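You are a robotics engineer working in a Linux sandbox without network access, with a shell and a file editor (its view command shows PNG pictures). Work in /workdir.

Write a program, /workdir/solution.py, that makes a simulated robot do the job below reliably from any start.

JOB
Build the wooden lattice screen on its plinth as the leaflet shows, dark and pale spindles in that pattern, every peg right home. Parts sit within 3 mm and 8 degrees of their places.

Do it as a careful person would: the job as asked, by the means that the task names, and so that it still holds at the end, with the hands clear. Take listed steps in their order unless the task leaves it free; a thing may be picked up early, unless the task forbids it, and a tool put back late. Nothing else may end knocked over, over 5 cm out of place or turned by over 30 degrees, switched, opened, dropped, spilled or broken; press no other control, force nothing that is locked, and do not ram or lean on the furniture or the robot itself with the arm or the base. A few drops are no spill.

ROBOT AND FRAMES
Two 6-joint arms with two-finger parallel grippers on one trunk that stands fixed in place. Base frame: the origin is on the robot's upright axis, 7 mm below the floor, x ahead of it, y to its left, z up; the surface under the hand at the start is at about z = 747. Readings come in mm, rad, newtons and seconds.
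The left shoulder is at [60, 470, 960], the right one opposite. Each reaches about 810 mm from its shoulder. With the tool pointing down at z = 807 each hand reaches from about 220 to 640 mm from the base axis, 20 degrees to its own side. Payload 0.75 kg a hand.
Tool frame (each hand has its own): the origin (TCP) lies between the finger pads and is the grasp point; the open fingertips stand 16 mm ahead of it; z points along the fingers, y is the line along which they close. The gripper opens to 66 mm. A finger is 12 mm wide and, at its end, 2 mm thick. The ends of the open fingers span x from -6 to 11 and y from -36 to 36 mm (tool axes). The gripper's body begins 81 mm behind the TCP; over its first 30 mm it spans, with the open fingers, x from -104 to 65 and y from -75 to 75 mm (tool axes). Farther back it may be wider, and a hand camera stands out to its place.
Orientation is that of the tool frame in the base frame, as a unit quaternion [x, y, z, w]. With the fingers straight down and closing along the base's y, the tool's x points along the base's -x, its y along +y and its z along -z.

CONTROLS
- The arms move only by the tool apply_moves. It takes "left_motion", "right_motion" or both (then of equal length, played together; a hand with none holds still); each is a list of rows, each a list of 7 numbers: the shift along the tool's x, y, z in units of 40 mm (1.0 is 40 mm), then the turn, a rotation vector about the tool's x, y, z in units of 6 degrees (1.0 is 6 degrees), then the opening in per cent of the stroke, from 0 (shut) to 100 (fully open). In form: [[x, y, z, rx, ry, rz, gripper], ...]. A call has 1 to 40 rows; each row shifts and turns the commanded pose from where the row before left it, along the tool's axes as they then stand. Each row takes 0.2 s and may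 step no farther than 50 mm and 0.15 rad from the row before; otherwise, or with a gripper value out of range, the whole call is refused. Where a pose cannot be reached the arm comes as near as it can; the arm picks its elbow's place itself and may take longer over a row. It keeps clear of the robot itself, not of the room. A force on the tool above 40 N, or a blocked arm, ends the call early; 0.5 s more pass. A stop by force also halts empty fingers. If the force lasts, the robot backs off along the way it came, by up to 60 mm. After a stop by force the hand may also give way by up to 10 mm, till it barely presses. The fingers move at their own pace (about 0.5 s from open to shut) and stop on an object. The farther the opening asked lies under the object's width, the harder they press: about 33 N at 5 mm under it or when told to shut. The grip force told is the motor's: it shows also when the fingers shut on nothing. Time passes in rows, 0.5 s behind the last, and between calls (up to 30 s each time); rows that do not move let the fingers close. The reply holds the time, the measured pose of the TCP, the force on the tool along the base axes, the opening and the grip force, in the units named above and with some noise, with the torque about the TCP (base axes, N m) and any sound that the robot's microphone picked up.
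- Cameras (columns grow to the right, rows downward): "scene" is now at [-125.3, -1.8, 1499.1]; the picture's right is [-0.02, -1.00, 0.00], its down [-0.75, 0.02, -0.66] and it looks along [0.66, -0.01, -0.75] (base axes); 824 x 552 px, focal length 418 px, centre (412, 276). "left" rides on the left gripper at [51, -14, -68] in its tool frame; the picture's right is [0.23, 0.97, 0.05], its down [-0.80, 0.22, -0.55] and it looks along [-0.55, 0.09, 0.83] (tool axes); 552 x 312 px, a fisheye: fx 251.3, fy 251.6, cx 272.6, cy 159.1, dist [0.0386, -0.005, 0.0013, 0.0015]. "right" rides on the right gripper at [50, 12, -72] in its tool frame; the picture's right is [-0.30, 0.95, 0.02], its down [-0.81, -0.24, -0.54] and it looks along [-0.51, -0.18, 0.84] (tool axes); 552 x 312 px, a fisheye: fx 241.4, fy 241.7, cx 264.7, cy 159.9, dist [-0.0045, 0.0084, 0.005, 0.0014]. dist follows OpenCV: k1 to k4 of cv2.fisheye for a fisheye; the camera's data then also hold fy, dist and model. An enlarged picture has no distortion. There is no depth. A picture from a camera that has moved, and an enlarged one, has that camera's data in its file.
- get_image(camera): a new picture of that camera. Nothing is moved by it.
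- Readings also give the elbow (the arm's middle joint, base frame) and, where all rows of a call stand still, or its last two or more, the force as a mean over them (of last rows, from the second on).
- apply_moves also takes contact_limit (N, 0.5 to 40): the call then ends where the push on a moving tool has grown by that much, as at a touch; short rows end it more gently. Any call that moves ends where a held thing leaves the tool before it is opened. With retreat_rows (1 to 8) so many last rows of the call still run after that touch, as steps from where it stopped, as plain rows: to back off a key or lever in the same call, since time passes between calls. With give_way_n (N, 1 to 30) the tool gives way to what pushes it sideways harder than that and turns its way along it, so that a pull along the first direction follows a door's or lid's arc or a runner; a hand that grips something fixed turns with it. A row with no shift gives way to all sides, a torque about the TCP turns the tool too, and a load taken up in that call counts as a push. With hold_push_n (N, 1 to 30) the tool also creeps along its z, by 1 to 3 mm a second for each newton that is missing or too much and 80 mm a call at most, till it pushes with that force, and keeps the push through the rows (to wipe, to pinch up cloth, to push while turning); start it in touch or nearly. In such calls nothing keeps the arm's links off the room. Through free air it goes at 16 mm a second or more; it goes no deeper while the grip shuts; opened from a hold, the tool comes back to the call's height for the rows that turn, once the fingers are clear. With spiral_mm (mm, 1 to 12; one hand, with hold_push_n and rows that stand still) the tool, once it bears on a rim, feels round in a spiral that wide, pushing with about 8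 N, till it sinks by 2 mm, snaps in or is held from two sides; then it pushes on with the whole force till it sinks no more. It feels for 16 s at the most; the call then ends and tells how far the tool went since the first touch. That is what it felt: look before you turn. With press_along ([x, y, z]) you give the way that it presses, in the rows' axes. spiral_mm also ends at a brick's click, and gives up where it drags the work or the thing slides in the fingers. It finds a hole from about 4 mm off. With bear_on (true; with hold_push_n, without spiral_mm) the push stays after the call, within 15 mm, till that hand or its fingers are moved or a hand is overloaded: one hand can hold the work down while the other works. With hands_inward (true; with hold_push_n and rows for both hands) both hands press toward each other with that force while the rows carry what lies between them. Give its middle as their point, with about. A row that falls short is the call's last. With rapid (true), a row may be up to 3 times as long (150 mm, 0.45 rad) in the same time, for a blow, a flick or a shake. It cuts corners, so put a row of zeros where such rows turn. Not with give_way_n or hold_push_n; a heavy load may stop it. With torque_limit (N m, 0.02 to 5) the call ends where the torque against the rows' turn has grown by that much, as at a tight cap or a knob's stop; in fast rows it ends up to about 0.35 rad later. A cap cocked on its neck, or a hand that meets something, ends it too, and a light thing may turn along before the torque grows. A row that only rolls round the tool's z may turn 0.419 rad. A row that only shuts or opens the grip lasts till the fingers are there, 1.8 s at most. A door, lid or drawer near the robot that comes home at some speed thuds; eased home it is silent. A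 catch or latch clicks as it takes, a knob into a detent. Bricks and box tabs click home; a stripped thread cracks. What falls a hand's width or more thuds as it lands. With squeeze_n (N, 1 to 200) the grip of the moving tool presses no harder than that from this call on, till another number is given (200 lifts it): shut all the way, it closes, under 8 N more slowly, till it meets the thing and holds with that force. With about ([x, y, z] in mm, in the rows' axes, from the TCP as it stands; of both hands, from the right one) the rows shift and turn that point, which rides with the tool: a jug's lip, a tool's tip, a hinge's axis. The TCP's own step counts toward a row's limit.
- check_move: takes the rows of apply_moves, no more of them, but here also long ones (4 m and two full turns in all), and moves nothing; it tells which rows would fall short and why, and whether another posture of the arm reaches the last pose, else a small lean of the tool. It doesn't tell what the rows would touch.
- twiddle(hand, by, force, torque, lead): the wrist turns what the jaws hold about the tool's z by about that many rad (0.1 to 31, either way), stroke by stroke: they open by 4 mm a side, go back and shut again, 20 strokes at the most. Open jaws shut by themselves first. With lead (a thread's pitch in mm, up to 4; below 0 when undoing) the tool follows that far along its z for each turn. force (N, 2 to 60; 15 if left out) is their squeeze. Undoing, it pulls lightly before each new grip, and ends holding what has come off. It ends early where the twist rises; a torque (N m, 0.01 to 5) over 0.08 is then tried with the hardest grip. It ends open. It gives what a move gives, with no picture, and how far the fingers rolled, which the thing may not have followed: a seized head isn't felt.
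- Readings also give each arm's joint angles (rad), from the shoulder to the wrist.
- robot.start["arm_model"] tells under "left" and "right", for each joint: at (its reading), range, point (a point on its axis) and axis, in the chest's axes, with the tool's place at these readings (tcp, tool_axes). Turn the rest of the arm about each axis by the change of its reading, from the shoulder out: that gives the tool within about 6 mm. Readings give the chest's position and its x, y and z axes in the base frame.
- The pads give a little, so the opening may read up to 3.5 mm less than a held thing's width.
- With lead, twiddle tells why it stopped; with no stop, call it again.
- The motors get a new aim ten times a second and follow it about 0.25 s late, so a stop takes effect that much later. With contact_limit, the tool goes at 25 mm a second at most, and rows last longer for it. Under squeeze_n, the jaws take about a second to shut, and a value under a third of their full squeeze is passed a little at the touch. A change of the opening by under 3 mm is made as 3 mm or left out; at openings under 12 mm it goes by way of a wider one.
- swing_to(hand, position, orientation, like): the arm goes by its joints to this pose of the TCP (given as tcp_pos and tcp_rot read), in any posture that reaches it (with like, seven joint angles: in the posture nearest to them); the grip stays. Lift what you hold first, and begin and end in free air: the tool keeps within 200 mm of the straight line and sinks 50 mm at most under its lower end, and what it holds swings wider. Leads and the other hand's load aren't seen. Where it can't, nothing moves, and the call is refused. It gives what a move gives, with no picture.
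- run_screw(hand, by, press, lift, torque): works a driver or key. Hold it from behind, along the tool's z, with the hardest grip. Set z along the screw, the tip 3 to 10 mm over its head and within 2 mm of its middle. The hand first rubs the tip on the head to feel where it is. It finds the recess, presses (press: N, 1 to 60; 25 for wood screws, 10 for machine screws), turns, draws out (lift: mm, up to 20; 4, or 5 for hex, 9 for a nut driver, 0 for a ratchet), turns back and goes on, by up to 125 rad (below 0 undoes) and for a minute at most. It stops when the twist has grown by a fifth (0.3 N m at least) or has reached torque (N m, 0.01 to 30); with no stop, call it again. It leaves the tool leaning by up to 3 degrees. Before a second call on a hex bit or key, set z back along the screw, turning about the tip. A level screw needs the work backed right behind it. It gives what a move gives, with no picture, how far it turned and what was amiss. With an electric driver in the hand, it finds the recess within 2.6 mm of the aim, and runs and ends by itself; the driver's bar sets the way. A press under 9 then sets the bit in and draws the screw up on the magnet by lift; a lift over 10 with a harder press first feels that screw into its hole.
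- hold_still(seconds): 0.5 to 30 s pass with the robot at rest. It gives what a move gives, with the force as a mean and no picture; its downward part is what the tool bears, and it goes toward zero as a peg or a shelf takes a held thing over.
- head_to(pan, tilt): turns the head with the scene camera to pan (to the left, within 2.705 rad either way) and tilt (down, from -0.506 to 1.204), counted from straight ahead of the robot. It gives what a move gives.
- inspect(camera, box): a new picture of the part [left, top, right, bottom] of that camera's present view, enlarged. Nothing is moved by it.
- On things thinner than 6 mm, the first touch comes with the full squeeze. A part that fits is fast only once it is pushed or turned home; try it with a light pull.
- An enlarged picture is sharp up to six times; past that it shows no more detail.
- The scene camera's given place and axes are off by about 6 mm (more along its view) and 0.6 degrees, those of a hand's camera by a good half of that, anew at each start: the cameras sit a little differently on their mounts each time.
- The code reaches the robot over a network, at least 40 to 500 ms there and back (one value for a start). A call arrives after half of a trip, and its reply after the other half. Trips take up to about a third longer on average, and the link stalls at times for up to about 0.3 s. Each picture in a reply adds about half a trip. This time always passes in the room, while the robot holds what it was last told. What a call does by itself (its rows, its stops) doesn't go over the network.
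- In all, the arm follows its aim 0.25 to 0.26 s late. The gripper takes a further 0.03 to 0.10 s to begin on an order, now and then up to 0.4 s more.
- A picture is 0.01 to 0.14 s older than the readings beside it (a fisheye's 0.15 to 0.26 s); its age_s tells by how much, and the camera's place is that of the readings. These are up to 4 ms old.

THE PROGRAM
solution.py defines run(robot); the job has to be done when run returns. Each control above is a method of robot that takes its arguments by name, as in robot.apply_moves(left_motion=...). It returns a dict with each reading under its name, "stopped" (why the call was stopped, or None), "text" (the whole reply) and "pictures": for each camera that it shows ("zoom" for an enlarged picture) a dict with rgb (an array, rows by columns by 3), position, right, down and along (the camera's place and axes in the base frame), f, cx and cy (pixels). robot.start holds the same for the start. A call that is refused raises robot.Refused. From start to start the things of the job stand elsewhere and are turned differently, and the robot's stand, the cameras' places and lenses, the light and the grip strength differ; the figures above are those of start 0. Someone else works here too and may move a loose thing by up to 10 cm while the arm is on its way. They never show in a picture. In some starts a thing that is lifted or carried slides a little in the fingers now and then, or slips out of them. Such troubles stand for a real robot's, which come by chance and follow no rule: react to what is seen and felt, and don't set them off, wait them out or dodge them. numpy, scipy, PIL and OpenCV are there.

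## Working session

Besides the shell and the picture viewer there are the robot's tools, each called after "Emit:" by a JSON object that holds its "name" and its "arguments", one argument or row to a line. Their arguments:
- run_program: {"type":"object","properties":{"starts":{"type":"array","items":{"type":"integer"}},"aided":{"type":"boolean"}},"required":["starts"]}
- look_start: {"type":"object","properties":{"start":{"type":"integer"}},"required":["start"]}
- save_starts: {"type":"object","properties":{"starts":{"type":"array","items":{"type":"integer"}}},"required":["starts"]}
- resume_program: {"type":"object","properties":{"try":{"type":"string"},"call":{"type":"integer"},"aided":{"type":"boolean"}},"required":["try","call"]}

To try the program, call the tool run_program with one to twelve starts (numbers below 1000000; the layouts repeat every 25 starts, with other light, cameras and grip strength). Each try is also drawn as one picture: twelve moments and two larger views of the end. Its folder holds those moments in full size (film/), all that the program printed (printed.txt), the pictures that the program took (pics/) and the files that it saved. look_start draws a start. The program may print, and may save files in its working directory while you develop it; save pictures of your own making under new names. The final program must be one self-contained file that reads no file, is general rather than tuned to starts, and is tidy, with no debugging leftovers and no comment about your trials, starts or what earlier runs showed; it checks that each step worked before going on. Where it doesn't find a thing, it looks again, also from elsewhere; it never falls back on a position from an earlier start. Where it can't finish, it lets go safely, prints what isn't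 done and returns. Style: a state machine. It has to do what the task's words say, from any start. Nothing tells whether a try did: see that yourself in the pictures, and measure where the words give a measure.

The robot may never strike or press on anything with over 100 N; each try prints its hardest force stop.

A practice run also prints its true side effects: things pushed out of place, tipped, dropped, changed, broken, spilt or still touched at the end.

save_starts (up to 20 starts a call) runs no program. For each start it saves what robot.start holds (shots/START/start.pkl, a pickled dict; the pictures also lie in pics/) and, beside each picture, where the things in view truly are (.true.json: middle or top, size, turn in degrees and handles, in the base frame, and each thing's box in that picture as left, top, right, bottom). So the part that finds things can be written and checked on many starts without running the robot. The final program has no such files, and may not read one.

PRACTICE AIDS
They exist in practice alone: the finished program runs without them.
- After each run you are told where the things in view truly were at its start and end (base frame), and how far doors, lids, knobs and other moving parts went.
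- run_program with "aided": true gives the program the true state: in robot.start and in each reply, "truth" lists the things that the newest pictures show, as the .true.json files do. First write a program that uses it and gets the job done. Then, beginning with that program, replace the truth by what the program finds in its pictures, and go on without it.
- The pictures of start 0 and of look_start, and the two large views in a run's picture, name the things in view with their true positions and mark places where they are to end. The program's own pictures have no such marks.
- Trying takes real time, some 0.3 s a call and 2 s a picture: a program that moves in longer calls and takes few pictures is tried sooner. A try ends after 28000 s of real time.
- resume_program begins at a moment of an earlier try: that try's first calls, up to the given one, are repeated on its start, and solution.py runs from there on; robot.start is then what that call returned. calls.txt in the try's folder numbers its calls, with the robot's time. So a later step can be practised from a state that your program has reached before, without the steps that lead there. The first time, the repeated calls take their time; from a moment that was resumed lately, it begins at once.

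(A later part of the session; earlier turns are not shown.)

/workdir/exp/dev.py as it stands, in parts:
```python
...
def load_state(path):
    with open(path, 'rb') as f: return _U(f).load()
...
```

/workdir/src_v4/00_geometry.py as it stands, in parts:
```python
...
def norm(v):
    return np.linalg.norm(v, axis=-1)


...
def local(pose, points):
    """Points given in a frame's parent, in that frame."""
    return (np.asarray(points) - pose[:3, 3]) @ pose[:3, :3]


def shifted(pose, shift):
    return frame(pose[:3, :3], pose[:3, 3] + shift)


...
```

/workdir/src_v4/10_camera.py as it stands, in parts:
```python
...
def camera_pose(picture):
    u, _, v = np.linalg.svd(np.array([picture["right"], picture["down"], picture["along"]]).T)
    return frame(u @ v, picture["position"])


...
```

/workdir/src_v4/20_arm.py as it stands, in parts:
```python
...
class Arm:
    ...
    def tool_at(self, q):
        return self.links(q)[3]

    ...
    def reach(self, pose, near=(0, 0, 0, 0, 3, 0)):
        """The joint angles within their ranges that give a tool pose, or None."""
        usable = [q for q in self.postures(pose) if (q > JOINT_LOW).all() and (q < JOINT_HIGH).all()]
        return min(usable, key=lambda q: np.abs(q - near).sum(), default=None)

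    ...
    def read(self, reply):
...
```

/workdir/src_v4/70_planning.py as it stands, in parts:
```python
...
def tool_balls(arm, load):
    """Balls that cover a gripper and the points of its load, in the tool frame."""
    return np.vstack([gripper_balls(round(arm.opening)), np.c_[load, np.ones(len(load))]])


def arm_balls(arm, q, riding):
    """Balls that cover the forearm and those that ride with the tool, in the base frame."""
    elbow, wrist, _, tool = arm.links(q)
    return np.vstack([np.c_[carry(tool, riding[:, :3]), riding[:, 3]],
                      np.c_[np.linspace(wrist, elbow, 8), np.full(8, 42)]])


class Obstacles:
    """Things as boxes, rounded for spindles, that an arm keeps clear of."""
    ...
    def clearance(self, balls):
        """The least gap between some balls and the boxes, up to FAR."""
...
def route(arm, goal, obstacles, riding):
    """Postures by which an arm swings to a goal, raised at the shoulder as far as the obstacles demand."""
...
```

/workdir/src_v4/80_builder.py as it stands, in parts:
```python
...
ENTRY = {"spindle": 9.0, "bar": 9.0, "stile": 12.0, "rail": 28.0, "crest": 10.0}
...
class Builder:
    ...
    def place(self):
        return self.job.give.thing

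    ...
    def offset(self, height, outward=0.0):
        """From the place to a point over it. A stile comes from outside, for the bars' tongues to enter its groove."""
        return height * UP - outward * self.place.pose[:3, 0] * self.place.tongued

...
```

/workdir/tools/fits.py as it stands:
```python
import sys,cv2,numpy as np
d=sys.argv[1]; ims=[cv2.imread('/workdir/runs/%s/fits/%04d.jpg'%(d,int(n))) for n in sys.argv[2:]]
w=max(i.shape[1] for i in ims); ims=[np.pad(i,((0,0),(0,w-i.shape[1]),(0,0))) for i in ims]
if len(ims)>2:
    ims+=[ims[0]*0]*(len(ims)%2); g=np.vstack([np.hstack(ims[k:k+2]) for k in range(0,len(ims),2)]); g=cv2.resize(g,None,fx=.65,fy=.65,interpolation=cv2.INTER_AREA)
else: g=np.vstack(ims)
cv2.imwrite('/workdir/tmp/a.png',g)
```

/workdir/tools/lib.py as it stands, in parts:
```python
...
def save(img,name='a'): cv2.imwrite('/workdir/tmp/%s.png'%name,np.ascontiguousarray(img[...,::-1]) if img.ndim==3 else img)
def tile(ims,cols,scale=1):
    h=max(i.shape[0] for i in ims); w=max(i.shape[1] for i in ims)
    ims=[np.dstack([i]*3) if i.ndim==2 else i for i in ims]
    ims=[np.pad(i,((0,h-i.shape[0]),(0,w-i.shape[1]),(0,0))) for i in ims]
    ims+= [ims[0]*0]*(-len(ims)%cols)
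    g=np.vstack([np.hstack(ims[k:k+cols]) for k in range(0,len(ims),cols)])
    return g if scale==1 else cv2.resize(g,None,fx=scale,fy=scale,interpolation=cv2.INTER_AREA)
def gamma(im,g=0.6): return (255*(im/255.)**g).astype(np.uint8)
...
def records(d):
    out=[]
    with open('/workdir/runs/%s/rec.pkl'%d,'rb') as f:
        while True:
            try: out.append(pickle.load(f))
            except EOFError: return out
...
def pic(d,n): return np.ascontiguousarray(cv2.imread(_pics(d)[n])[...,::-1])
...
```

```bash
cd /workdir && cat src/75_bench.py
```

```text
# ---------------------------------------------------------------- the bench

KIT = {"rack": 2, "stile": 2, "rail": 1, "crest": 1, "bar": 2, "spindle": 12}
SEARCH_SPOTS = np.array([(-70, 320, 20), (-60, 110, 20), (-150, 330, 20), (40, 280, 20), (-170, 100, 20), (60, 90, 20)], float)
EYES = np.array([(-200, 50, 330), (0, 160, 325), (120, 0, 325), (-100, -150, 320)], float)
CALIBRATION_POSES = [((-60, 80, 120), 10, 0, 50), ((-170, 60, 100), 5, 0, -40), ((-60, 30, 110), 25, 0, 140),
                     ((-160, 20, 150), 30, 30, 20), ((-130, 80, 110), -15, -40, -40)]


class Bench:
    """What is known of the things on the table, and the ways to look at them and move among them."""

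    def __init__(self, robot):
        self.robot = robot
        self.arms = [Arm(robot, "left"), Arm(robot, "right")]
        self.head = Head(robot, self.arms)
        self.mat, self.shapes, self.plinth = None, make_shapes(0.96), None
        self.fixtures, self.loose, self.places = [], [], []

    @property
    def built(self):
        return [self.plinth] + [place for place in self.places if place.filled] if self.plinth else []

    @property
    def things(self):
        return self.fixtures + self.loose + self.built

    # moving

    def travel(self, arm, goal, load=np.zeros((0, 3))):
        """Swings an arm to a posture, clear of the things; load holds points of what it carries, in the tool frame."""
        for _ in range(3):
            for q in route(arm, goal, Obstacles(self.things), tool_balls(arm, load)):
                arm.swing(q)
                if arm.stopped:
                    break
            if not arm.stopped or (len(load) and arm.empty):
                return
        raise Setback("the arm is stopped on its way")

    def park(self, arm, load=np.zeros((0, 3))):
        if np.abs(arm.joints - arm.rest).max() > 0.1:
            self.travel(arm, arm.rest, load)

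    # looking

    def mosaic(self, pose):
        return [self.head.look(carry(pose, [u, v, 0]), 140) for v in (375, 125, -125, -375) for u in (-200, 70)]

    def views_round(self, arm, point, registered=True):
        """Hand views of a point from high up on four sides."""
        views = []
        if arm.opening < STROKE - 4:
            arm.set_grip(STROKE)
        for eye in point + EYES * [1, -arm.sign, 1]:
            back = 10 * unit((arm.shoulder + [200, 0, 0] - eye) * [1, 1, 0])
            for q in next(filter(None, (arm.vantages(eye + k * back, point) for k in range(40))), [])[:1]:
                self.travel(arm, q)
                views.append(arm.look())
        self.park(arm)
        return [self.register(view) for view in views] if registered else views

    def on_side(self, arm, spot):
        """A spot of the mat's left half, or for the right arm its mirror image."""
        return carry(self.mat.pose, np.multiply(spot, [1, -arm.sign, 1]))

    def lay_out(self, z, mosaic):
        """Maps the mat at a height. The table, the robot's deck and all that lies off the mat become obstacles."""
        for view in (self.head.whole, *mosaic):
            view.pose = self.head.true_camera(view.read_pose)
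        pose = find_mat(self.head.whole, z)
        if pose is None:
            raise Setback("the mat is not in sight")
        self.mat = Mat(pose, mosaic)
        self.fixtures = [slab(pose, (0, 0, -55), (900, 1200, 50)), slab(frame(), (-20, 0, 740), (200, 600, 95)),
                         slab(pose, (0, -700, 0), (400, 200, 60)), slab(pose, (0, 700, 0), (400, 200, 60))]

    def calibrate(self):
        """Measures the errors of the cameras and the joints against the mat. Returns hand views of the racks."""
        for arm in self.arms:
            arm.swing(arm.leaning(np.r_[arm.pose[:2, 3], 1110], 10))
            arm.swing(arm.rest)
        pose = find_mat(self.head.overview(), 750.0)
        if pose is None:
            raise Setback("the mat is not in sight")
        mosaic = self.mosaic(pose)
        self.lay_out(750.0, mosaic)
        self.loose = [slab(pose, (0, 0, 0), (400, 600, 220))]
        views = [view for arm in self.arms for view in self.views_round(arm, self.on_side(arm, SEARCH_SPOTS[0]), False)]
        self.adjust(mosaic, views, (45, 6, 3), 30)
        stiles = find_standing_stiles(self.shapes["stile"], self.mat, mosaic + views, [])
        self.loose = [slab(pose, (0, 0, 0), (400, 600, 50)), slab(pose, (300, 0, 0), (170, 250, 260)), *stiles]
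        low_views = []
        for arm in self.arms:
            for place, *angles in CALIBRATION_POSES:
                q = arm.leaning(self.on_side(arm, place), *angles)
                if Obstacles(self.things).clearance(arm_balls(arm, q, gripper_balls(STROKE))) > 15:
                    self.travel(arm, q)
                    low_views.append(arm.look())
            self.park(arm)
        self.adjust(mosaic, views + low_views, (25, 4), 12)
        self.adjust(mosaic, views + low_views, (6, 3), 4)
        for view in views:
            self.register(view)
        self.loose = []
        return views

    def adjust(self, mosaic, views, searches, doubt):
        """One round of calibration on hand views whose poses are in doubt by so many mm."""
        matches = [(view, self.mat.locate(view, searches, doubt)) for view in views]
        sightings = [(view, *match) for view, match in matches if match is not None]
        log("located", len(sightings), "of", len(views))
        if any(sum(view.owner is arm for view, *_ in sightings) < 2 for arm in self.arms):
            raise Setback("a hand's camera does not make out the mat")
        self.lay_out(calibrate(self.head, self.arms, self.mat, sightings), mosaic)
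        for view in views:
            view.pose = view.owner.true_camera(view.read_pose)
        log("z", self.mat.z, *[np.degrees(arm.offsets) for arm in self.arms])

    def register(self, view):
        """Corrects the pose of a hand view by the felt that it shows."""
        if self.mat.locate(view, (5, 3), 1.5) is None:
            self.mat.locate(view, (12, 4, 3), 5)
        return view

    def find_plinth(self, mosaic, views):
        """Finds the plinth, and by its size that of the kit. Its x is to point to the robot's right."""
        shape = self.shapes["plinth"]
        for found in find_lying("plinth", shape, Plan(self.mat, mosaic), mosaic, []):
            level = frame(about_z(heading(found.pose[:3, 0])), (*found.pose[:2, 3], self.mat.z))
            fit = Fit(shape, level, (2, 2, 1, 0, 0, 0.3, 0.03), mosaic + views)
            self.shapes = make_shapes(shape.scale * fit.growth)
            self.plinth = Thing("plinth", self.shapes["plinth"], fit.pose @ HALF_TURNS[int(fit.pose[1, 0] > 0)])
            log("plinth", fit.quality, self.plinth.shape.scale, self.plinth.pose[:3, 3], self.mat.z)
            return
        raise Setback("the plinth is not in sight")

    def follow_plinth(self, mosaic):
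        """Notes where the plinth now is, with all that it bears."""
        plinth = self.plinth
        fit = Fit(plinth.shape, plinth.pose, (2, 2, 0, 0, 0, 1), mosaic, solids_of(self.built[1:] + self.loose))
        log("  plinth again", fit.quality, deg6(step_between(plinth.pose, fit.pose)))
        found = None
        if fit.quality < SURE["plinth"]:
            found = next(find_lying("plinth", plinth.shape, Plan(self.mat, mosaic), mosaic, []), None)
        if found is None and fit.quality < 0.4:
            raise Setback("the plinth is not in sight")
        pose = (found or fit).pose
        plinth.pose = shifted(pose @ HALF_TURNS[int(pose[1, 0] > 0)], (plinth.pose - pose)[2, 3] * UP)

    def review(self):
        """Empties the places whose parts are gone, from the top down to the first layer that still bears one."""
        top = max(thing.middle[2] for thing in self.built)
        middles = carry(self.plinth.pose, [(x, 0, 0.6 * (top - self.mat.z)) for x in (-70, 70)])
        views, bearing = [self.head.look(middle, 125) for middle in middles], -np.inf
        for place in self.places:  # DEV
            if not place.filled and place.middle[2] < top + 65:  # DEV
                fit = Fit(place.shape, place.pose, (1, 1, 0.5, *[60 / place.size] * 3), views, solids_of(self.built + self.loose, -0.2), frame(position=place.middle))  # DEV
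                log("    absent", place, round(fit.quality, 2), round(fit.share, 2))  # DEV
        for place in self.built[:0:-1]:
            if place.pose[2, 3] > bearing - 5 or (place.kind == "stile" and not self.places[-2].filled):
                solids = solids_of([thing for thing in self.built + self.loose if thing is not place], -0.2)
                fit = Fit(place.shape, place.pose, (1, 1, 0.5, *[60 / place.size] * 3), views, solids, frame(position=place.middle))
                log("    review", place, round(fit.quality, 2), round(fit.share, 2), misfit(place, fit.pose).ravel())
                place.filled = fit.quality > 0.4 or fit.share < 0.2
                if place.filled and place.kind != "stile":
                    bearing = place.pose[2, 3]

    def missing(self, kind):
        return max(KIT[kind] - sum(thing.kind == kind for thing in self.things), 0)

    def find_loose(self, mosaic, close_views):
        """Forgets the loose things that are no longer where they were, and looks for those that are missing."""
        views, plan = mosaic + close_views, Plan(self.mat, mosaic)
        for thing in list(self.loose):
            self.loose.remove(thing)
            fit = Fit(thing.shape, thing.pose, (1, 1, 1, 1, 1, 0.5), views, solids_of(self.loose + self.built))
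            log("  again", thing.kind, thing.tone, round(fit.quality, 2), round(fit.share, 2))
            if fit.quality > SURE[thing.kind] - 0.1 or fit.share < 0.3:
                self.loose.append(thing)
        for kind in (*KIT, "lying stile"):
            shape, known = self.shapes[kind.split()[-1]], self.loose + self.built
            if kind == "spindle":
                finds = find_spindles(shape, self.mat, views, known) if close_views else []
            elif kind == "stile":
                finds = find_standing_stiles(shape, self.mat, views, known)
            else:
                finds = find_lying(kind.split()[-1], shape, plan, views, known)
            self.loose += itertools.islice(finds, self.missing(kind.split()[-1]))
        log("missing", {kind: self.missing(kind) for kind in KIT if self.missing(kind)})

    def gauge(self, arm, place, part, doubt):
        """Measures a part by a hand against its place, and notes where the base of that place now is."""
        borne = self.built[1:] if place.base is self.plinth else []
        seat = [place.base] + (borne[-9:] if place.kind != "stile" else [])
        others = [thing for thing in borne if thing not in seat]
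        scene = self.head.look(place.middle, max(place.size / 2 + 25, 75))
        gauging = Gauging(scene, arm.look(), seat, others, frame(position=place.pose[:3, 3]), part, doubt)
        if gauging.seat_quality < 0.3:
            raise Setback("the work is not as it was")
        place.base.pose = gauging.shift @ place.base.pose
        return gauging

    def sway(self, way):
        """How far the upper bar and its spindles stand off their places, in a direction."""
        upper = [thing for thing in self.built if thing.kind in ("bar", "spindle")][-5:]
        middle = upper[0].middle
        fit = Fit(Group(upper), frame(), (3, 1.5, 0.5, 0, 0, 0.7), [self.head.look(middle, 110)], about=upper[0].pose)
        note_sights(fit.sights)  # DEV
        log("  sway", local(upper[0].pose, carry(fit.pose, middle)) - [0, 0, 10], fit.quality)
        return (carry(fit.pose, middle) - middle) @ way
```

```bash
cd /workdir && cat src/20_arm.py
```

```text
# ---------------------------------------------------------------- arms

UPPER_ARM = np.array([59.55, 0.0, 300.0])
FOREARM = 300.0
HAND = 200.0
STROKE = 66.0
JOINT_LOW = np.array([-3.0, -1.75, 0.62, -2.95, -1.72, -2.95])
JOINT_HIGH = np.array([3.0, 1.17, 2.85, 2.95, 2.08, 2.95])
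JOINT_JERK = np.array([1.2, 2.0, 2.0, 0.7, 0.7, 1.0]) * 1e-3
JOINT_STIFFNESS = np.array([43, 265, 227, 78, 37, 10.4]) * 1e3
BIAS_GAIN = np.array([0.4, 0.8, 0.8, 0.3, 0.3, 0.3])
GRIPPER_BOXES = np.array([(0, 0, -85, 20, 76, 15), (-5, 0, -107, 33, 20, 28), (-76, 0, -116, 39, 21, 24),
                          (52, 0, -80, 13, 26, 12), (0, 0, -178, 36, 36, 43)], float)


class Arm:
    """One arm with its gripper and camera. Its angles and poses are true ones: readings plus offsets."""

    def __init__(self, robot, side):
        self.robot = robot
        self.side = side
        self.sign = -1.0 if side == "left" else 1.0
        self.shoulder = np.array([60.0, -470.0 * self.sign, 960.0])
        self.offsets = np.zeros(6)
        self.mount_error = np.zeros(6)
        self.lens = robot.start["pictures"][side]
        self.read(robot.start)
        self.read_mount = inverse(self.tool_at(self.read_joints)) @ camera_pose(self.lens)
        self.aim = self.read_joints.copy()
        self.bias = np.zeros(6)
        self.grip = STROKE

    # kinematics

    def links(self, q):
        """The elbow, the wrist, the six joint axes and the tool's pose."""
        waist = about_z(self.sign * q[0])
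        upper = waist @ about_y(q[1])
        fore = upper @ about_y(q[2])
        rolled = fore @ about_z(self.sign * q[3])
        tool = rolled @ about_y(q[4]) @ about_z(self.sign * q[5])
        elbow = self.shoulder + upper @ UPPER_ARM
        wrist = elbow + FOREARM * fore[:, 2]
        axes = np.array([self.sign * UP, waist[:, 1], waist[:, 1], self.sign * fore[:, 2], rolled[:, 1],
                         self.sign * tool[:, 2]])
        return elbow, wrist, axes, frame(tool, wrist + HAND * tool[:, 2])

    def tool_at(self, q):
        return self.links(q)[3]

    def motion_per_joint(self, q, point):
        """How a point that rides with the tool shifts and turns with each joint."""
        elbow, wrist, axes, _ = self.links(q)
        pivots = np.array([self.shoulder, self.shoulder, elbow, wrist, wrist, wrist])
        return np.vstack([np.cross(axes, point - pivots).T, axes.T])

    def postures(self, pose):
        """The joint angles that give a tool pose, with the wrist either way round."""
        wrist = pose[:3, 3] - HAND * pose[:3, 2] - self.shoulder
        upper, kink = np.hypot(UPPER_ARM[0], UPPER_ARM[2]), np.arctan2(UPPER_ARM[0], UPPER_ARM[2])
        cosine = (wrist @ wrist - upper ** 2 - FOREARM ** 2) / (2 * upper * FOREARM)
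        bend = np.arccos(min(max(cosine, -1.0), 1.0))
        lean = (np.arctan2(np.hypot(wrist[0], wrist[1]), wrist[2])
                - np.arctan2(FOREARM * np.sin(bend), upper + FOREARM * np.cos(bend)))
        rest = (about_z(heading(wrist)) @ about_y(lean + bend)).T @ pose[:3, :3]
        q = np.array([self.sign * heading(wrist), lean - kink, bend + kink, self.sign * heading(rest[:, 2]),
                      np.arctan2(np.hypot(rest[0, 2], rest[1, 2]), rest[2, 2]),
                      self.sign * np.arctan2(rest[2, 1], -rest[2, 0])])
        return q, np.array([*q[:3], wrap(q[3] + np.pi), -q[4], wrap(q[5] + np.pi)])

    def nearest_posture(self, pose, near):
        return min(self.postures(pose), key=lambda q: np.abs(q - near).sum())

    def reach(self, pose, near=(0, 0, 0, 0, 3, 0)):
        """The joint angles within their ranges that give a tool pose, or None."""
        usable = [q for q in self.postures(pose) if (q > JOINT_LOW).all() and (q < JOINT_HIGH).all()]
        return min(usable, key=lambda q: np.abs(q - near).sum(), default=None)

    # readings

    def read(self, reply):
        x, y, z, w = unit(reply[self.side + "_tcp_rot"])
        pose = frame(turn(unit([x, y, z]) * 2 * np.arctan2(norm([x, y, z]), w)), reply[self.side + "_tcp_pos"])
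        self.read_joints = self.nearest_posture(pose, np.delete(reply[self.side + "_joint angles"], 2))
        self.opening = float(reply[self.side + "_opening"])
        self.force = np.array(reply.get(self.side + "_mean force", reply[self.side + "_ft_force"]))
        self.stopped = reply["stopped"]
        self.report = reply["text"]

    @property
    def joints(self):
        return self.read_joints + self.offsets

    @property
    def pose(self):
        return self.tool_at(self.joints)

    @property
    def empty(self):
        """Whether the fingers have shut on nothing."""
        return self.opening < 3

    @property
    def mount(self):
        return nudged(self.read_mount, self.mount_error)

    @property
    def blinds(self):
        return finger_planes(self.pose, self.opening, 0.6)

    @property
    def solids(self):
        elbow, wrist, axes, tool = self.links(self.joints)
        limbs = [box_planes(frame(np.c_[np.cross(axes[1], unit(end - start)), axes[1], unit(end - start)], start),
                            np.array([(0, 0, 150, 30, 34, 175)])) for start, end in ((self.shoulder, elbow), (elbow, wrist))]
        return np.vstack([finger_planes(tool, self.opening, 1.5), box_planes(tool, GRIPPER_BOXES, 2), *limbs])

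    def joints_behind(self, read_camera):
        """The joint readings that belong to a camera pose as read."""
        return self.nearest_posture(read_camera @ inverse(self.read_mount), self.read_joints)

    def true_camera(self, read_camera):
        return self.tool_at(self.joints_behind(read_camera) + self.offsets) @ self.mount

    def look(self, point=None, radius=None):
        """An enlarged view of what lies within radius of a point, or else the widest one."""
        self.read(self.robot.hold_still(seconds=0.5))
        size = np.array(self.lens["rgb"].shape[1::-1])
        middle, half = np.array([self.lens["cx"], 0.0]), 0.44 * size[1]
        if point is not None:
            seen = local(self.pose @ self.mount, point)
            angle = np.arctan2(norm(seen[:2]), seen[2])
            middle = np.array([self.lens["cx"], self.lens["cy"]]) + self.lens["f"] * angle * unit(seen[:2])
            half = np.clip(self.lens["f"] * np.arctan(radius / norm(seen)), size[0] / 12, half)
        middle = np.clip(middle, half, size - half)
        box = [int(round(v)) for v in (*(middle - half), *(middle + half))]
        view = View(self.robot.inspect(camera=self.side, box=box)["pictures"]["zoom"], self)
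        view.read_joints = self.joints_behind(view.read_pose)
        return view

    # motion

    def lag(self, q, way):
        """How far the joints come to rest from their aim after moving this way: sag and friction."""
        elbow, wrist, axes, tool = self.links(q)
        hand = 3.1 * (tool[:3, 3] - wrist)
        fore = hand + 11.2 * (wrist - elbow)
        whole = fore + 19.4 * (elbow - self.shoulder)
        loads = (np.cross(axes, UP) * [whole, whole, fore, hand, hand, hand]).sum(1) / 1000
        sag = np.array([0, 1.5, 1, 0, 0, 0]) + loads * [0, 2.6, 2.1, 17, 8, 0]
        friction = np.array([2.0, 4.6 + 1.42 * loads[1], 6.1, 1.8, 2.8, 2.2])
        return (sag - way * friction) * 1e-3

    def swing(self, q):
        """Goes by the joints, through free air."""
        aim = q - self.offsets - self.lag(q, np.tanh((q - self.joints) / 0.004))
        pose = self.tool_at(aim)
        try:
            reply = self.robot.swing_to(hand=self.side, position=pose[:3, 3].tolist(),
                                        orientation=quaternion(pose[:3, :3]), like=np.insert(aim, 2, 0).tolist())
        except self.robot.Refused:
            return self.follow([q])
        self.aim, self.bias = aim, np.zeros(6)
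        self.read(reply)

    def rows_to(self, aims):
        rows, before = [], self.aim
        for aim in aims:
            change = aim - before
            count = int(max(np.abs(change[:3]).sum() / 0.07, np.abs(change).sum() / 0.145)) + 1
            poses = [self.tool_at(before + change * k / count) for k in range(count + 1)]
            for start, end in zip(poses, poses[1:]):
                step = inverse(start) @ end
                rows.append([*map(float, step[:3, 3] / 40), *map(float, np.degrees(turn_of(step[:3, :3])) / 6),
                             float(100 * self.grip / STROKE)])
            before = aim
        return rows

    def play(self, aims):
        rows = self.rows_to(aims)
        self.aim = aims[-1]
        for first in range(0, len(rows), 40):
            self.read(self.robot.apply_moves(**{self.side + "_motion": rows[first:first + 40]}))
            if self.stopped:
                self.aim, self.bias = self.read_joints - self.lag(self.joints, 0), np.zeros(6)
                break

    def follow(self, path, free=True):
        """Passes through joint postures, aiming past each by what the joints will lag. In free air it learns from the miss."""
        aims, before = [], self.joints
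        for q in path:
            way = np.tanh((q - before) / 0.001)
            if not aims and len(path) > 1:
                aims.append(before - self.offsets - self.lag(before, 0.8 * way) - self.bias)
            aims.append(q - self.offsets - self.lag(q, way) - self.bias)
            before = q
        self.play(aims)
        if free and not self.stopped:
            self.bias += BIAS_GAIN * np.abs(way) * np.clip(self.joints - before, -0.008, 0.008)

    def line(self, start, goal, step, near):
        """Joint postures along the straight line between two poses, or None where it leaves the reach."""
        change = step_between(start, goal)
        count = int(max(norm(change[:3]) / step, norm(change[3:]) / (0.005 * step))) + 1
        path = []
        for k in range(1, count + 1):
            q = self.reach(nudged(start, change * k / count), near)
            if q is None or np.abs(q - near).max() > 0.03 * step + 0.1:
                return None
            path.append(q)
            near = q
        return path

    def glide(self, goal, step=12.0, free=True):
        """Moves the tool along a straight line, by so many mm a row."""
        path = self.line(self.pose, goal, step, self.joints)
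        if path is None:
            raise Setback("a straight move leaves the arm's reach")
        self.follow(path, free)

    def press(self, point, forces):
        """Lets a point that rides with the tool bear on something with one force after another."""
        torques = np.array(forces) @ self.motion_per_joint(self.joints, point)[:3]
        self.play([self.read_joints - self.lag(self.joints, np.tanh(torque / 50)) - self.bias + torque / JOINT_STIFFNESS
                   for torque in torques])

    def settle(self, goal, tip, slack, tries=5):
        """Trims the pose of a tip that rides with the tool, with those joints whose jerk costs least. Returns the miss."""
        for attempt in range(tries + 1):
            now = self.pose @ tip
            miss = step_between(now, goal @ tip) / slack
            if norm(miss) < 1.4 or attempt == tries:
                return miss * slack
            effect = self.motion_per_joint(self.joints, now[:3, 3]) / np.array(slack)[:, None]
            best, best_cost = None, np.inf
            for used in itertools.product((0.0, 1.0), repeat=6):
                part = effect * used
                change = np.linalg.solve(part.T @ part + 100 * np.eye(6), part.T @ miss)
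                cost = norm(part @ change - miss) ** 2 + ((part * JOINT_JERK) ** 2).sum()
                if any(used) and cost < best_cost:
                    best, best_cost = change, cost
            log("    trim", deg6(miss * slack), best * 1000)
            self.follow([self.joints + best])

        self.grip = float(np.clip(opening, 0, STROKE))
        self.play([self.aim])

    def leaning(self, position, lean, veer=0.0, roll=0.0):
        """Joint angles with the tool at a place, or as near as it gets, pointing down and leaning outward.

        In degrees, veer turns the lean and roll the tool.
        """
        for k in range(40):
            way = heading(position - self.shoulder) + self.sign * np.radians(veer) * 0.9 ** k
            axes = about_z(way) @ about_y(np.radians(180 - lean - 3 * k)) @ about_z(self.sign * np.radians(roll))
            q = self.reach(frame(axes, position + 10 * k * unit((self.shoulder - position) * [1, 1, 0])))
            if q is not None and q[2] > 0.8:
                return q
        raise Setback("a place is out of reach")

    def vantages(self, eye, point):
        """The joint angles that put the camera at a place and show a point clear of the fingers, easiest first."""
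        along = unit(point - eye)
        right = unit(np.cross(along, [1.0, 0.1, 0.0]))
        axes = np.c_[right, np.cross(along, right), along]
        found = [self.reach(frame(axes @ about_z(roll) @ turn([-0.15, 0, 0]), eye) @ inverse(self.mount))
                 for roll in np.radians(np.arange(0, 360, 15))]
        found = [q for q in found if q is not None and q[2] > 0.8 and self.tool_at(q)[2, 2] < -0.6]
        return sorted(found, key=lambda q: abs(q[3]) + 0.5 * abs(q[5]) + 2 * self.tool_at(q)[2, 2])

    @property
    def rest(self):
        return self.leaning(self.shoulder + [190, 0, 150], 0)
```

```bash
cd /workdir && grep -h "route" runs/025_*/out.txt | awk '$5>15' | head -30; echo; for s in 33 45 28 38 43 47; do grep -c REFUSED runs/025_start$s/out.txt; done; cat > tmp/t1.py <<'E'
exec(open('/workdir/tools/lib.py').read())
b,n=load_state('/workdir/runs/025_start33/st/754.pkl'); print(n)
arm=b.arm; give,place=b.job.give,b.job.give.thing
over = arm.reach(shifted(give.tool, b.offset(ENTRY[place.kind] + 16, 20)), give.joints)
print(arm.joints, over)
ob=Obstacles(b.bench.things); riding=tool_balls(arm,b.load)
r=route(arm,over,ob,riding); q0=arm.joints
for q1 in r:
    print('leg',q1)
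    for q in np.linspace(q0,q1,12):
        balls=arm_balls(arm,q,riding); cl=[(Obstacles([t]).clearance(balls),str(t)) for t in b.bench.things]
        P=arm.tool_at(q)@b.grip
        print(round(float(ob.clearance(balls)),1),min(cl)[1],P[:3,3],P[:3,2])
    q0=q1
for n,name,kw,r in records('025_start33'):
    if 754<=n<=759: print(n,name,{k:(len(v) if 'motion' in k else np.round(v,2) if k!='hand' else v) for k,v in kw.items()}, r if isinstance(r,str) else r.get('right_joint angles'))
E
python3 tmp/t1.py
```

```text
[128 236s] route 2 20.822784
[616 1024s] route 3 25.48008753817166
[709 1177s] route 2 16.833664180447947
[754 1256s] route 3 35.36957121614288
[741 830s] route 2 18.04623889825011
[446 570s] route 2 24.025002
[691 773s] route 3 51.227604

14
7
6
5
5
3
carry
[0.15 0.09 2.11 1.23 0.56 1.46] [ 0.87  0.62  1.28 -0.94  0.91 -1.68]
 route 3 35.36957121614288
leg [ 0.15 -0.09  2.11  1.23  0.56  1.46]
32.0 bar [ 493.87 -296.81  805.2 ] [-0.01 -0.    1.  ]
32.0 bar [ 496.32 -296.44  812.66] [-0.02 -0.    1.  ]
32.0 bar [ 498.64 -296.08  820.17] [-0.04 -0.01  1.  ]
32.0 bar [ 500.84 -295.75  827.71] [-0.06 -0.01  1.  ]
32.0 bar [ 502.92 -295.43  835.29] [-0.07 -0.01  1.  ]
32.0 bar [ 504.88 -295.14  842.9 ] [-0.09 -0.01  1.  ]
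32.0 bar [ 506.71 -294.86  850.54] [-0.1  -0.02  0.99]
32.0 bar [ 508.42 -294.6   858.21] [-0.12 -0.02  0.99]
32.0 bar [ 510.   -294.36  865.91] [-0.14 -0.02  0.99]
32.0 bar [ 511.46 -294.14  873.63] [-0.15 -0.02  0.99]
32.0 bar [ 512.8  -293.93  881.38] [-0.17 -0.03  0.99]
32.0 bar [ 514.01 -293.75  889.15] [-0.18 -0.03  0.98]
leg [ 0.87  0.35  1.28 -0.94  0.91 -1.68]
32.0 bar [ 514.01 -293.75  889.15] [-0.18 -0.03  0.98]
32.0 bar [ 543.39 -297.28  895.56] [-0.42  0.18  0.89]
32.0 bar [ 575.88 -284.23  915.07] [-0.68  0.23  0.69]
32.0 bar [ 602.13 -252.75  940.83] [-0.88  0.12  0.46]
32.0 bar [ 615.17 -206.97  964.9 ] [-0.96 -0.11  0.25]
32.0 bar [ 612.57 -155.31  980.55] [-0.91 -0.4   0.13]
32.0 bar [ 597.   -107.66  984.18] [-0.74 -0.66  0.12]
32.0 bar [575.16 -72.48 976.39] [-0.51 -0.83  0.23]
29.4 dark spindle [555.47 -54.49 962.  ] [-0.29 -0.86  0.43]
25.5 dark spindle [545.15 -53.73 948.89] [-0.14 -0.74  0.66]
31.0 dark spindle [547.81 -65.9  946.1 ] [-0.1  -0.51  0.86]
32.0 bar [562.14 -84.03 961.55] [-0.17 -0.2   0.96]
leg [ 0.87  0.62  1.28 -0.94  0.91 -1.68]
32.0 bar [562.14 -84.03 961.55] [-0.17 -0.2   0.96]
32.0 bar [562.05 -84.15 946.37] [-0.16 -0.19  0.97]
32.0 bar [561.71 -84.55 931.19] [-0.14 -0.17  0.98]
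28.5 bar [561.14 -85.23 916.03] [-0.13 -0.15  0.98]
14.0 bar [560.32 -86.2  900.9 ] [-0.11 -0.13  0.99]
5.4 bar [559.27 -87.45 885.8 ] [-0.09 -0.11  0.99]
0.8 bar [557.98 -88.98 870.75] [-0.08 -0.09  0.99]
3.2 bar [556.45 -90.8  855.75] [-0.06 -0.07  1.  ]
6.9 bar [554.68 -92.9  840.82] [-0.05 -0.06  1.  ]
8.9 bar [552.68 -95.27 825.95] [-0.03 -0.04  1.  ]
10.0 bar [550.44 -97.93 811.17] [-0.02 -0.02  1.  ]
13.0 bar [ 547.97 -100.86  796.47] [-0.  0.  1.]
754 apply_moves {'right_motion': 6} [0.14, 0.08, 0.0, 2.112, 1.25, 0.597, 1.464]
755 swing_to {'hand': 'right', 'position': array([ 476.25, -303.67, 1047.32]), 'orientation': array([-0.77, -0.38, -0.48,  0.17]), 'like': array([ 0.14, -0.12,  0.  ,  2.1 ,  1.25,  0.6 ,  1.47])} [0.138, -0.096, 0.0, 2.114, 1.241, 0.6, 1.473]
756 swing_to {'hand': 'right', 'position': array([ 528.35, -124.71, 1107.67]), 'orientation': array([-0.86,  0.12, -0.49,  0.06]), 'like': array([ 0.86,  0.34,  0.  ,  1.27, -0.93,  0.95, -1.68])} it found no way there; nothing moved
756 apply_moves {'right_motion': 40} [0.674, 0.225, 0.0, 1.506, -0.356, 0.864, -0.862]
757 apply_moves {'right_motion': 14} [0.859, 0.342, 0.0, 1.299, -0.92, 0.946, -1.674]
758 swing_to {'hand': 'right', 'position': array([ 540.85, -111.37,  951.17]), 'orientation': array([ 0.9 , -0.07,  0.42,  0.03]), 'like': array([ 0.86,  0.61,  0.  ,  1.28, -0.93,  0.95, -1.68])} [0.857, 0.614, 0.0, 1.285, -0.923, 0.955, -1.677]Traceback (most recent call last):
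  File "/workdir/tmp/t1.py", line 16, in <module>
    if 754<=n<=759: print(n,name,{k:(len(v) if 'motion' in k else np.round(v,2) if k!='hand' else v) for k,v in kw.items()}, r if isinstance(r,str) else r.get('right_joint angles'))
                                                                  ~~~~~~~~^^^^^
    return _wrapfunc(a, 'round', decimals=decimals, out=out)
    return _wrapit(obj, method, *args, **kwds)
    result = getattr(arr, method)(*args, **kwds)
numpy._core._exceptions._UFuncNoLoopError: ufunc 'multiply' did not contain a loop with signature matching types (dtype('<U5'), dtype('float64')) -> None
```

```bash
cd /workdir && cat > tools/show.sh <<'E'
awk -v a=$2 -v b=$3 '{n=substr($1,2)+0; if(n>=a&&n<=b)print}' /workdir/runs/$1/out.txt | grep -v " trim " | cut -c1-${4:-210}
E
sh tools/show.sh 025_start28 925 1005; python3 tools/fits.py 025_start28 942
```

```text
[925 1123s]   pressed [-0.7  -2.47  4.89 -3.16 -2.2   2.83]
[926 1124s]   brought [-0.  -0.  -0.5] now [ 0.66 -0.2   2.41  0.57 -0.19  2.82] out [0.8 0.6]
[929 1126s]   gauge [(964, 0.69), (156, 0.57), (96, 0.86), (42, 0.66)] shift [ 0.79 -0.05 -0.08] err [-0.49  0.38  0.54  0.06  0.16  0.07] part [ 0.53 -0.08 -0.1  -0.28 -0.01 -0.19]
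[929 1126s]   inserted [ 0.61 -0.28  2.3  -0.73 -0.12  2.73]
[934 1130s]   check [(96, 0.61), (141, 0.86)] [ 0.34 -0.23  0.85  0.61 -0.26  0.28]
[934 1130s] route 1 0.0
[937 1133s]     absent crest 0.29 0.87
[937 1133s]     review rail 0.87 0.73 [ 0.7  -0.39  0.27  0.65 -0.38  0.3 ]
[937 1133s] JOB 18 crest right cost 1.9 ((12, 0, 30), -45, 0, 0.0, 0) from [ 452.22 -279.67  768.73] to [ 542.84 -109.72  965.45]  [ 0.78  0.52  2.17 -1.6   0.66 -0.66] [0.41 0.57 1.22 0.78 1.05 1.8 ]
[937 1133s] route 1 0.0
[942 1138s]   refit [(262, 0.31), (87, 0.24)] [ 1.42  5.02 -0.21  0.44  0.28  0.35] err [ 0.47 -1.26  0.55]
[942 1138s] SETBACK approach the crest is no longer where it was
[942 1138s] route 1 0.0
[951 1142s]   plinth again 0.6603317847001836 [ 0.44 -0.2   0.    0.    0.   -0.03]
[953 1142s]     absent crest 0.29 0.87
[953 1142s]     review rail 0.87 0.73 [ 0.31 -0.22  0.18  0.3  -0.21  0.25]
[954 1145s] route 1 0.0
[957 1148s] route 1 0.0
[960 1151s] route 1 0.0
[963 1154s] route 1 0.0
[966 1158s] route 1 0.0
[967 1160s]   again rack None 0.78 1.0
[967 1160s]   again rack None 0.82 0.72
[967 1160s] missing {'crest': 1}
[967 1160s] SEARCH 0 crest
[968 1170s] route 1 0.0
[971 1172s] route 1 0.0
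[974 1176s] route 1 0.0
[977 1182s] route 1 0.0
[980 1184s] route 1 0.0
[981 1187s] route 1 0.0
[984 1190s] route 1 0.0
[987 1193s] route 1 0.0
[990 1198s] route 1 0.0
[993 1201s] route 1 0.0
[1002 1203s]   again rack None 0.8 1.0
[1002 1203s]   again rack None 0.84 1.0
[1002 1203s] missing {'crest': 1}
[1002 1203s] SEARCH 1 crest
[1002 1203s] route 1 0.0
[1005 1216s] route 1 0.0
```

View /workdir/tmp/a.png

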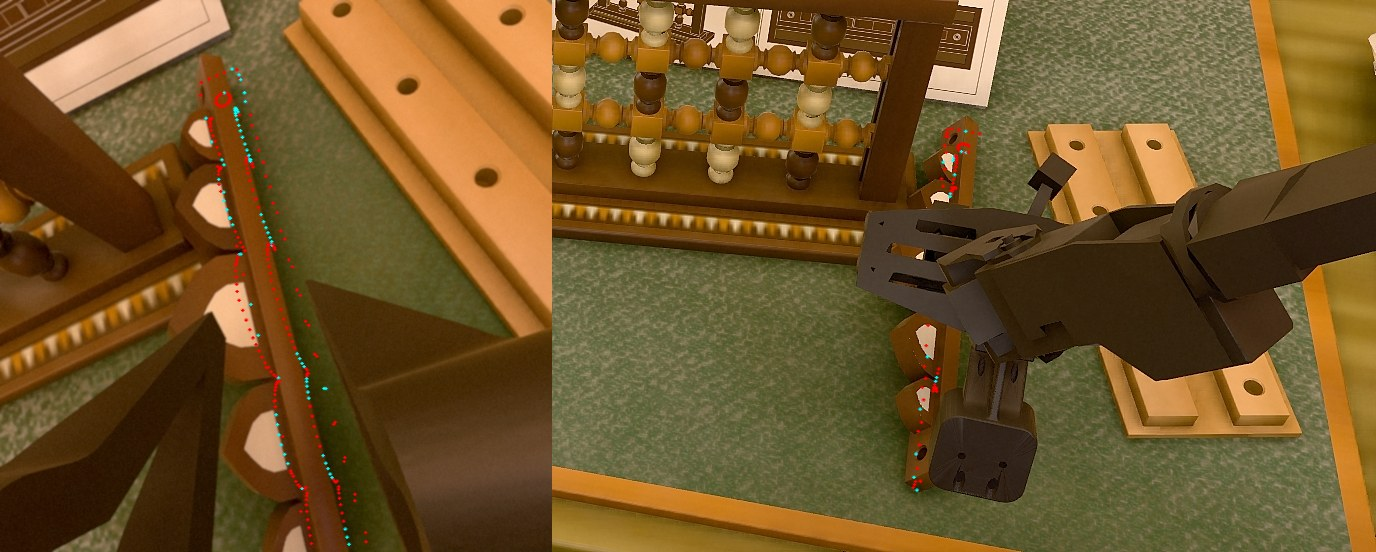

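```bash
cd /workdir && grep -E "JOB|route . [1-9][0-9]" runs/025_start28/out.txt | cut -c1-200; cat > tools/watch.py <<'E'
# watch.py run x y z radius [lo hi] : scene zooms that show a point
exec(open('/workdir/tools/lib.py').read())
d=sys.argv[1]; p=np.array(sys.argv[2:5],float); r=float(sys.argv[5]); lo,hi=(map(int,sys.argv[6:8]) if len(sys.argv)>6 else (0,9999))
ims=[]
for n,name,kw,rep in records(d):
    if name=='inspect' and lo<=n<=hi and isinstance(rep,dict):
        z=rep['pictures']['zoom']; P=camera_pose(z); l=local(P,p)
        if l[2]<=0 or (kw['camera']!='scene' and len(sys.argv)<9): continue
        c=np.array([z['cx'],z['cy']])+z['f']*l[:2]/l[2]
        if not(20<c[0]<800 and 20<c[1]<530): continue
        im=pic(d,n); size=200; k=size/(2*r*z['f']/norm(l)); M=np.array([[k,0,size/2-k*c[0]],[0,k,size/2-k*c[1]]])
        o=gamma(cv2.warpAffine(im,M,(size,size),flags=cv2.INTER_CUBIC),.75).copy(); cv2.putText(o,str(n),(3,14),0,.5,(255,255,0)); ims.append(o)
print(len(ims)); ims=ims[::(len(ims)-1)//35+1]
save(tile(ims,7))
E
python3 tools/watch.py 025_start28 490 -280 768 90 0 945
```

```text
[90 99s] JOB 1 dark spindle right cost 1.4 ((0, 0, 0), 46, 0, 0, 0) from [ 325.16 -314.48  771.51] to [551.88 -34.76 785.94]  [ 1.04  0.43  2.41  1.83 -0.84 -0.4 ] [ 0.62  0.9   1.26  0.98  0.41 -1.28
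[122 179s] JOB 2 dark spindle right cost 0.9 ((0, 0, 0), 12, 0, 0, 0) from [ 421.76 -336.54  771.48] to [ 533.29 -186.72  785.94]  [ 0.33  0.38  2.12  0.09  0.44 -0.27] [ 0.54  0.75  1.32  0.01  0.85 
[171 228s] JOB 3 pale spindle right cost 1.3 ((0, 0, 0), 33, 0, 0, 0) from [ 285.63 -357.36  771.31] to [546.   -84.97 785.94]  [ 0.78  0.41  2.23 -0.48  0.99  2.72] [ 0.69  0.8   1.34 -0.14  0.43  0.
[202 262s] JOB 4 pale spindle right cost 1.1 ((0, 0, 0), 24, 0, 0, 0) from [ 463.95 -505.71  772.67] to [ 539.96 -135.69  785.94]  [-0.27  0.45  2.04  0.7   0.6  -1.72] [ 0.53  0.79  1.31  0.34  0.71 
[241 301s] JOB 5 bar right cost 2.3 ((np.float64(-26.0), 0, 11), 22, 0, 0.0, 0) from [441.37 -58.48 752.69] to [ 542.96 -110.2   815.37]  [ 0.76  0.71  1.59  0.27  0.5  -0.59] [ 0.5   0.81  1.14  0.37
[273 332s] JOB 6 pale spindle left cost 1.7 ((0, 0, 0), 52, 0, 0, 0) from [508.97 291.09 771.85] to [552.26 -34.4  844.79]  [ 0.31  0.56  2.2  -0.33 -0.54  0.15] [ 0.89  0.93  1.04 -0.84  0.45  1.06]
[306 375s] JOB 7 pale spindle left cost 2.7 ((0, 0, 0), 24, 0, 0, 0) from [562.19 325.92 771.68] to [431.57  -9.61 771.56] VIA [ 0.33  0.62  1.69 -0.31  0.44  0.58] [ 0.91  0.85  1.25 -0.01  0.63  0.0
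[329 405s] JOB 7 pale spindle right cost 0.4 ((0, 0, 0), 24, 0, 0, 0) from [432.02 -11.14 772.5 ] to [ 533.4  -186.46  844.79]  [ 0.9   0.79  1.35 -0.03  0.58  0.08] [ 0.53  0.55  1.53  0.03  0.64 -0.
[360 437s] JOB 8 dark spindle right cost 1.2 ((0, 0, 0), 33, 0, 0, 0) from [ 520.27 -405.21  776.06] to [546.2  -85.05 844.79]  [-0.1   0.7   1.6   0.69  1.04 -2.09] [ 0.65  0.7   1.32  0.1   0.55 -0.
[390 469s] JOB 9 dark spindle right cost 1.2 ((0, 0, 0), 24, 0, 0, 0) from [ 495.47 -350.88  771.34] to [ 539.76 -135.83  844.79]  [ 0.09  0.6   1.75  0.57  0.82 -1.84] [ 0.53  0.69  1.28  0.3   0.84 
[423 502s] JOB 10 bar right cost 2.8 ((np.float64(-26.0), 0, 11), 30, 0, 0.0, 0) from [375.96 -60.74 752.46] to [ 542.95 -110.62  874.22]  [ 0.76  0.62  1.85  0.92  0.4  -1.51] [ 0.46  0.69  1.2   0.5
[461 540s] JOB 11 dark spindle left cost 1.4 ((0, 0, 0), 52, 0, 0, 0) from [439.57 256.51 771.58] to [552.48 -34.74 903.65]  [ 0.51  0.5   2.39 -0.02 -0.66  0.  ] [ 0.84  0.81  1.07 -0.41  0.4   0.5 ]
[493 582s] JOB 12 dark spindle left cost 3.2 ((0, 0, 0), 33, 0, 0, 0) from [590.18 278.34 771.69] to [446.26 -12.62 771.56] VIA [ 0.16  0.85  1.29  0.7   0.92 -1.65] [ 0.86  0.83  1.34  0.29  0.42 -0.
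[517 612s] JOB 12 dark spindle right cost 0.4 ((0, 0, 0), 24, 0, 0, 0) from [445.77 -13.18 771.75] to [ 533.43 -186.44  903.65]  [ 0.87  0.82  1.3  -0.02  0.6   0.04] [ 0.53  0.47  1.46  0.02  0.8  -0
[548 644s] JOB 13 pale spindle left cost 4.4 ((0, 0, 0), 33, 0, 0, 0) from [628.42 142.73 771.45] to [446.26 -12.62 771.56] VIA [ 0.45  0.98  1.04  0.39  0.63 -0.68] [ 0.86  0.83  1.34  0.29  0.42 -0.
[572 675s] JOB 13 pale spindle right cost 0.6 ((0, 0, 0), 33, 0, 0, 0) from [446.43 -13.57 772.25] to [545.98 -85.14 903.65]  [ 0.8   0.78  1.43  0.49  0.44 -0.79] [ 0.65  0.62  1.26  0.08  0.7  -0.15
[604 708s] JOB 14 pale spindle left cost 21.1 ((0, 0, 0), -60, 0, 3, -25) from [542.04 136.02 757.06] to [354.7  -85.72 752.93] VIA [ 0.74  1.    0.97  2.73 -1.12 -0.04] [ 1.11  0.89  1.26 -0.18  0.45
[656 783s] JOB 14 pale spindle right cost 2.5 ((0, 0, 0), 70, 0, 0, 0) from [347.68 -90.52 753.37] to [ 540.12 -135.65  903.65]  [ 1.04  0.87  1.26 -0.27  1.26 -0.74] [ 0.85  0.56  1.75  1.29 -0.77 -0
[690 828s] JOB 15 stile left cost 4.9 ((0, 0, 142), -65, 270, 0.0, 0) from [505.77 191.35 846.52] to [558.48  16.16 852.64]  [0.2  0.84 1.18 1.08 1.57 1.07] [ 0.95  0.82  1.2  -1.4   0.74 -1.37]
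[734 892s] JOB 16 stile right cost 0.8 ((0, 0, 142), -36, 180, 0.0, 0) from [ 377.91 -435.51  846.43] to [ 528.05 -236.71  852.64]  [ 0.47  0.18  2.03 -0.59  1.29 -0.86] [0.23 0.48 1.51 0.7  1.02 1.59
[874 1061s] JOB 17 rail left cost 7.4 ((-20, 0, 11), 22, 0, 0.0, 0) from [542.54 101.94 751.84] to [384.85  61.22 751.94] VIA [ 0.75  0.9   1.2  -0.35  0.78  0.92] [ 0.74  0.71  1.58  0.51  0.71 -1.4 
[883 1074s] route 3 10.0
[897 1091s] JOB 17 rail right cost 2.7 ((0, 0, 11), 36, 0, 0.0, 0) from [385.77  60.85 752.72] to [ 542.95 -110.11  932.1 ]  [ 0.94  0.88  1.33  0.64  0.42 -0.95] [ 0.47  0.66  1.09  0.59  1.08 -1.18]
[937 1133s] JOB 18 crest right cost 1.9 ((12, 0, 30), -45, 0, 0.0, 0) from [ 452.22 -279.67  768.73] to [ 542.84 -109.72  965.45]  [ 0.78  0.52  2.17 -1.6   0.66 -0.66] [0.41 0.57 1.22 0.78 1.05 1.8 ]
77
```

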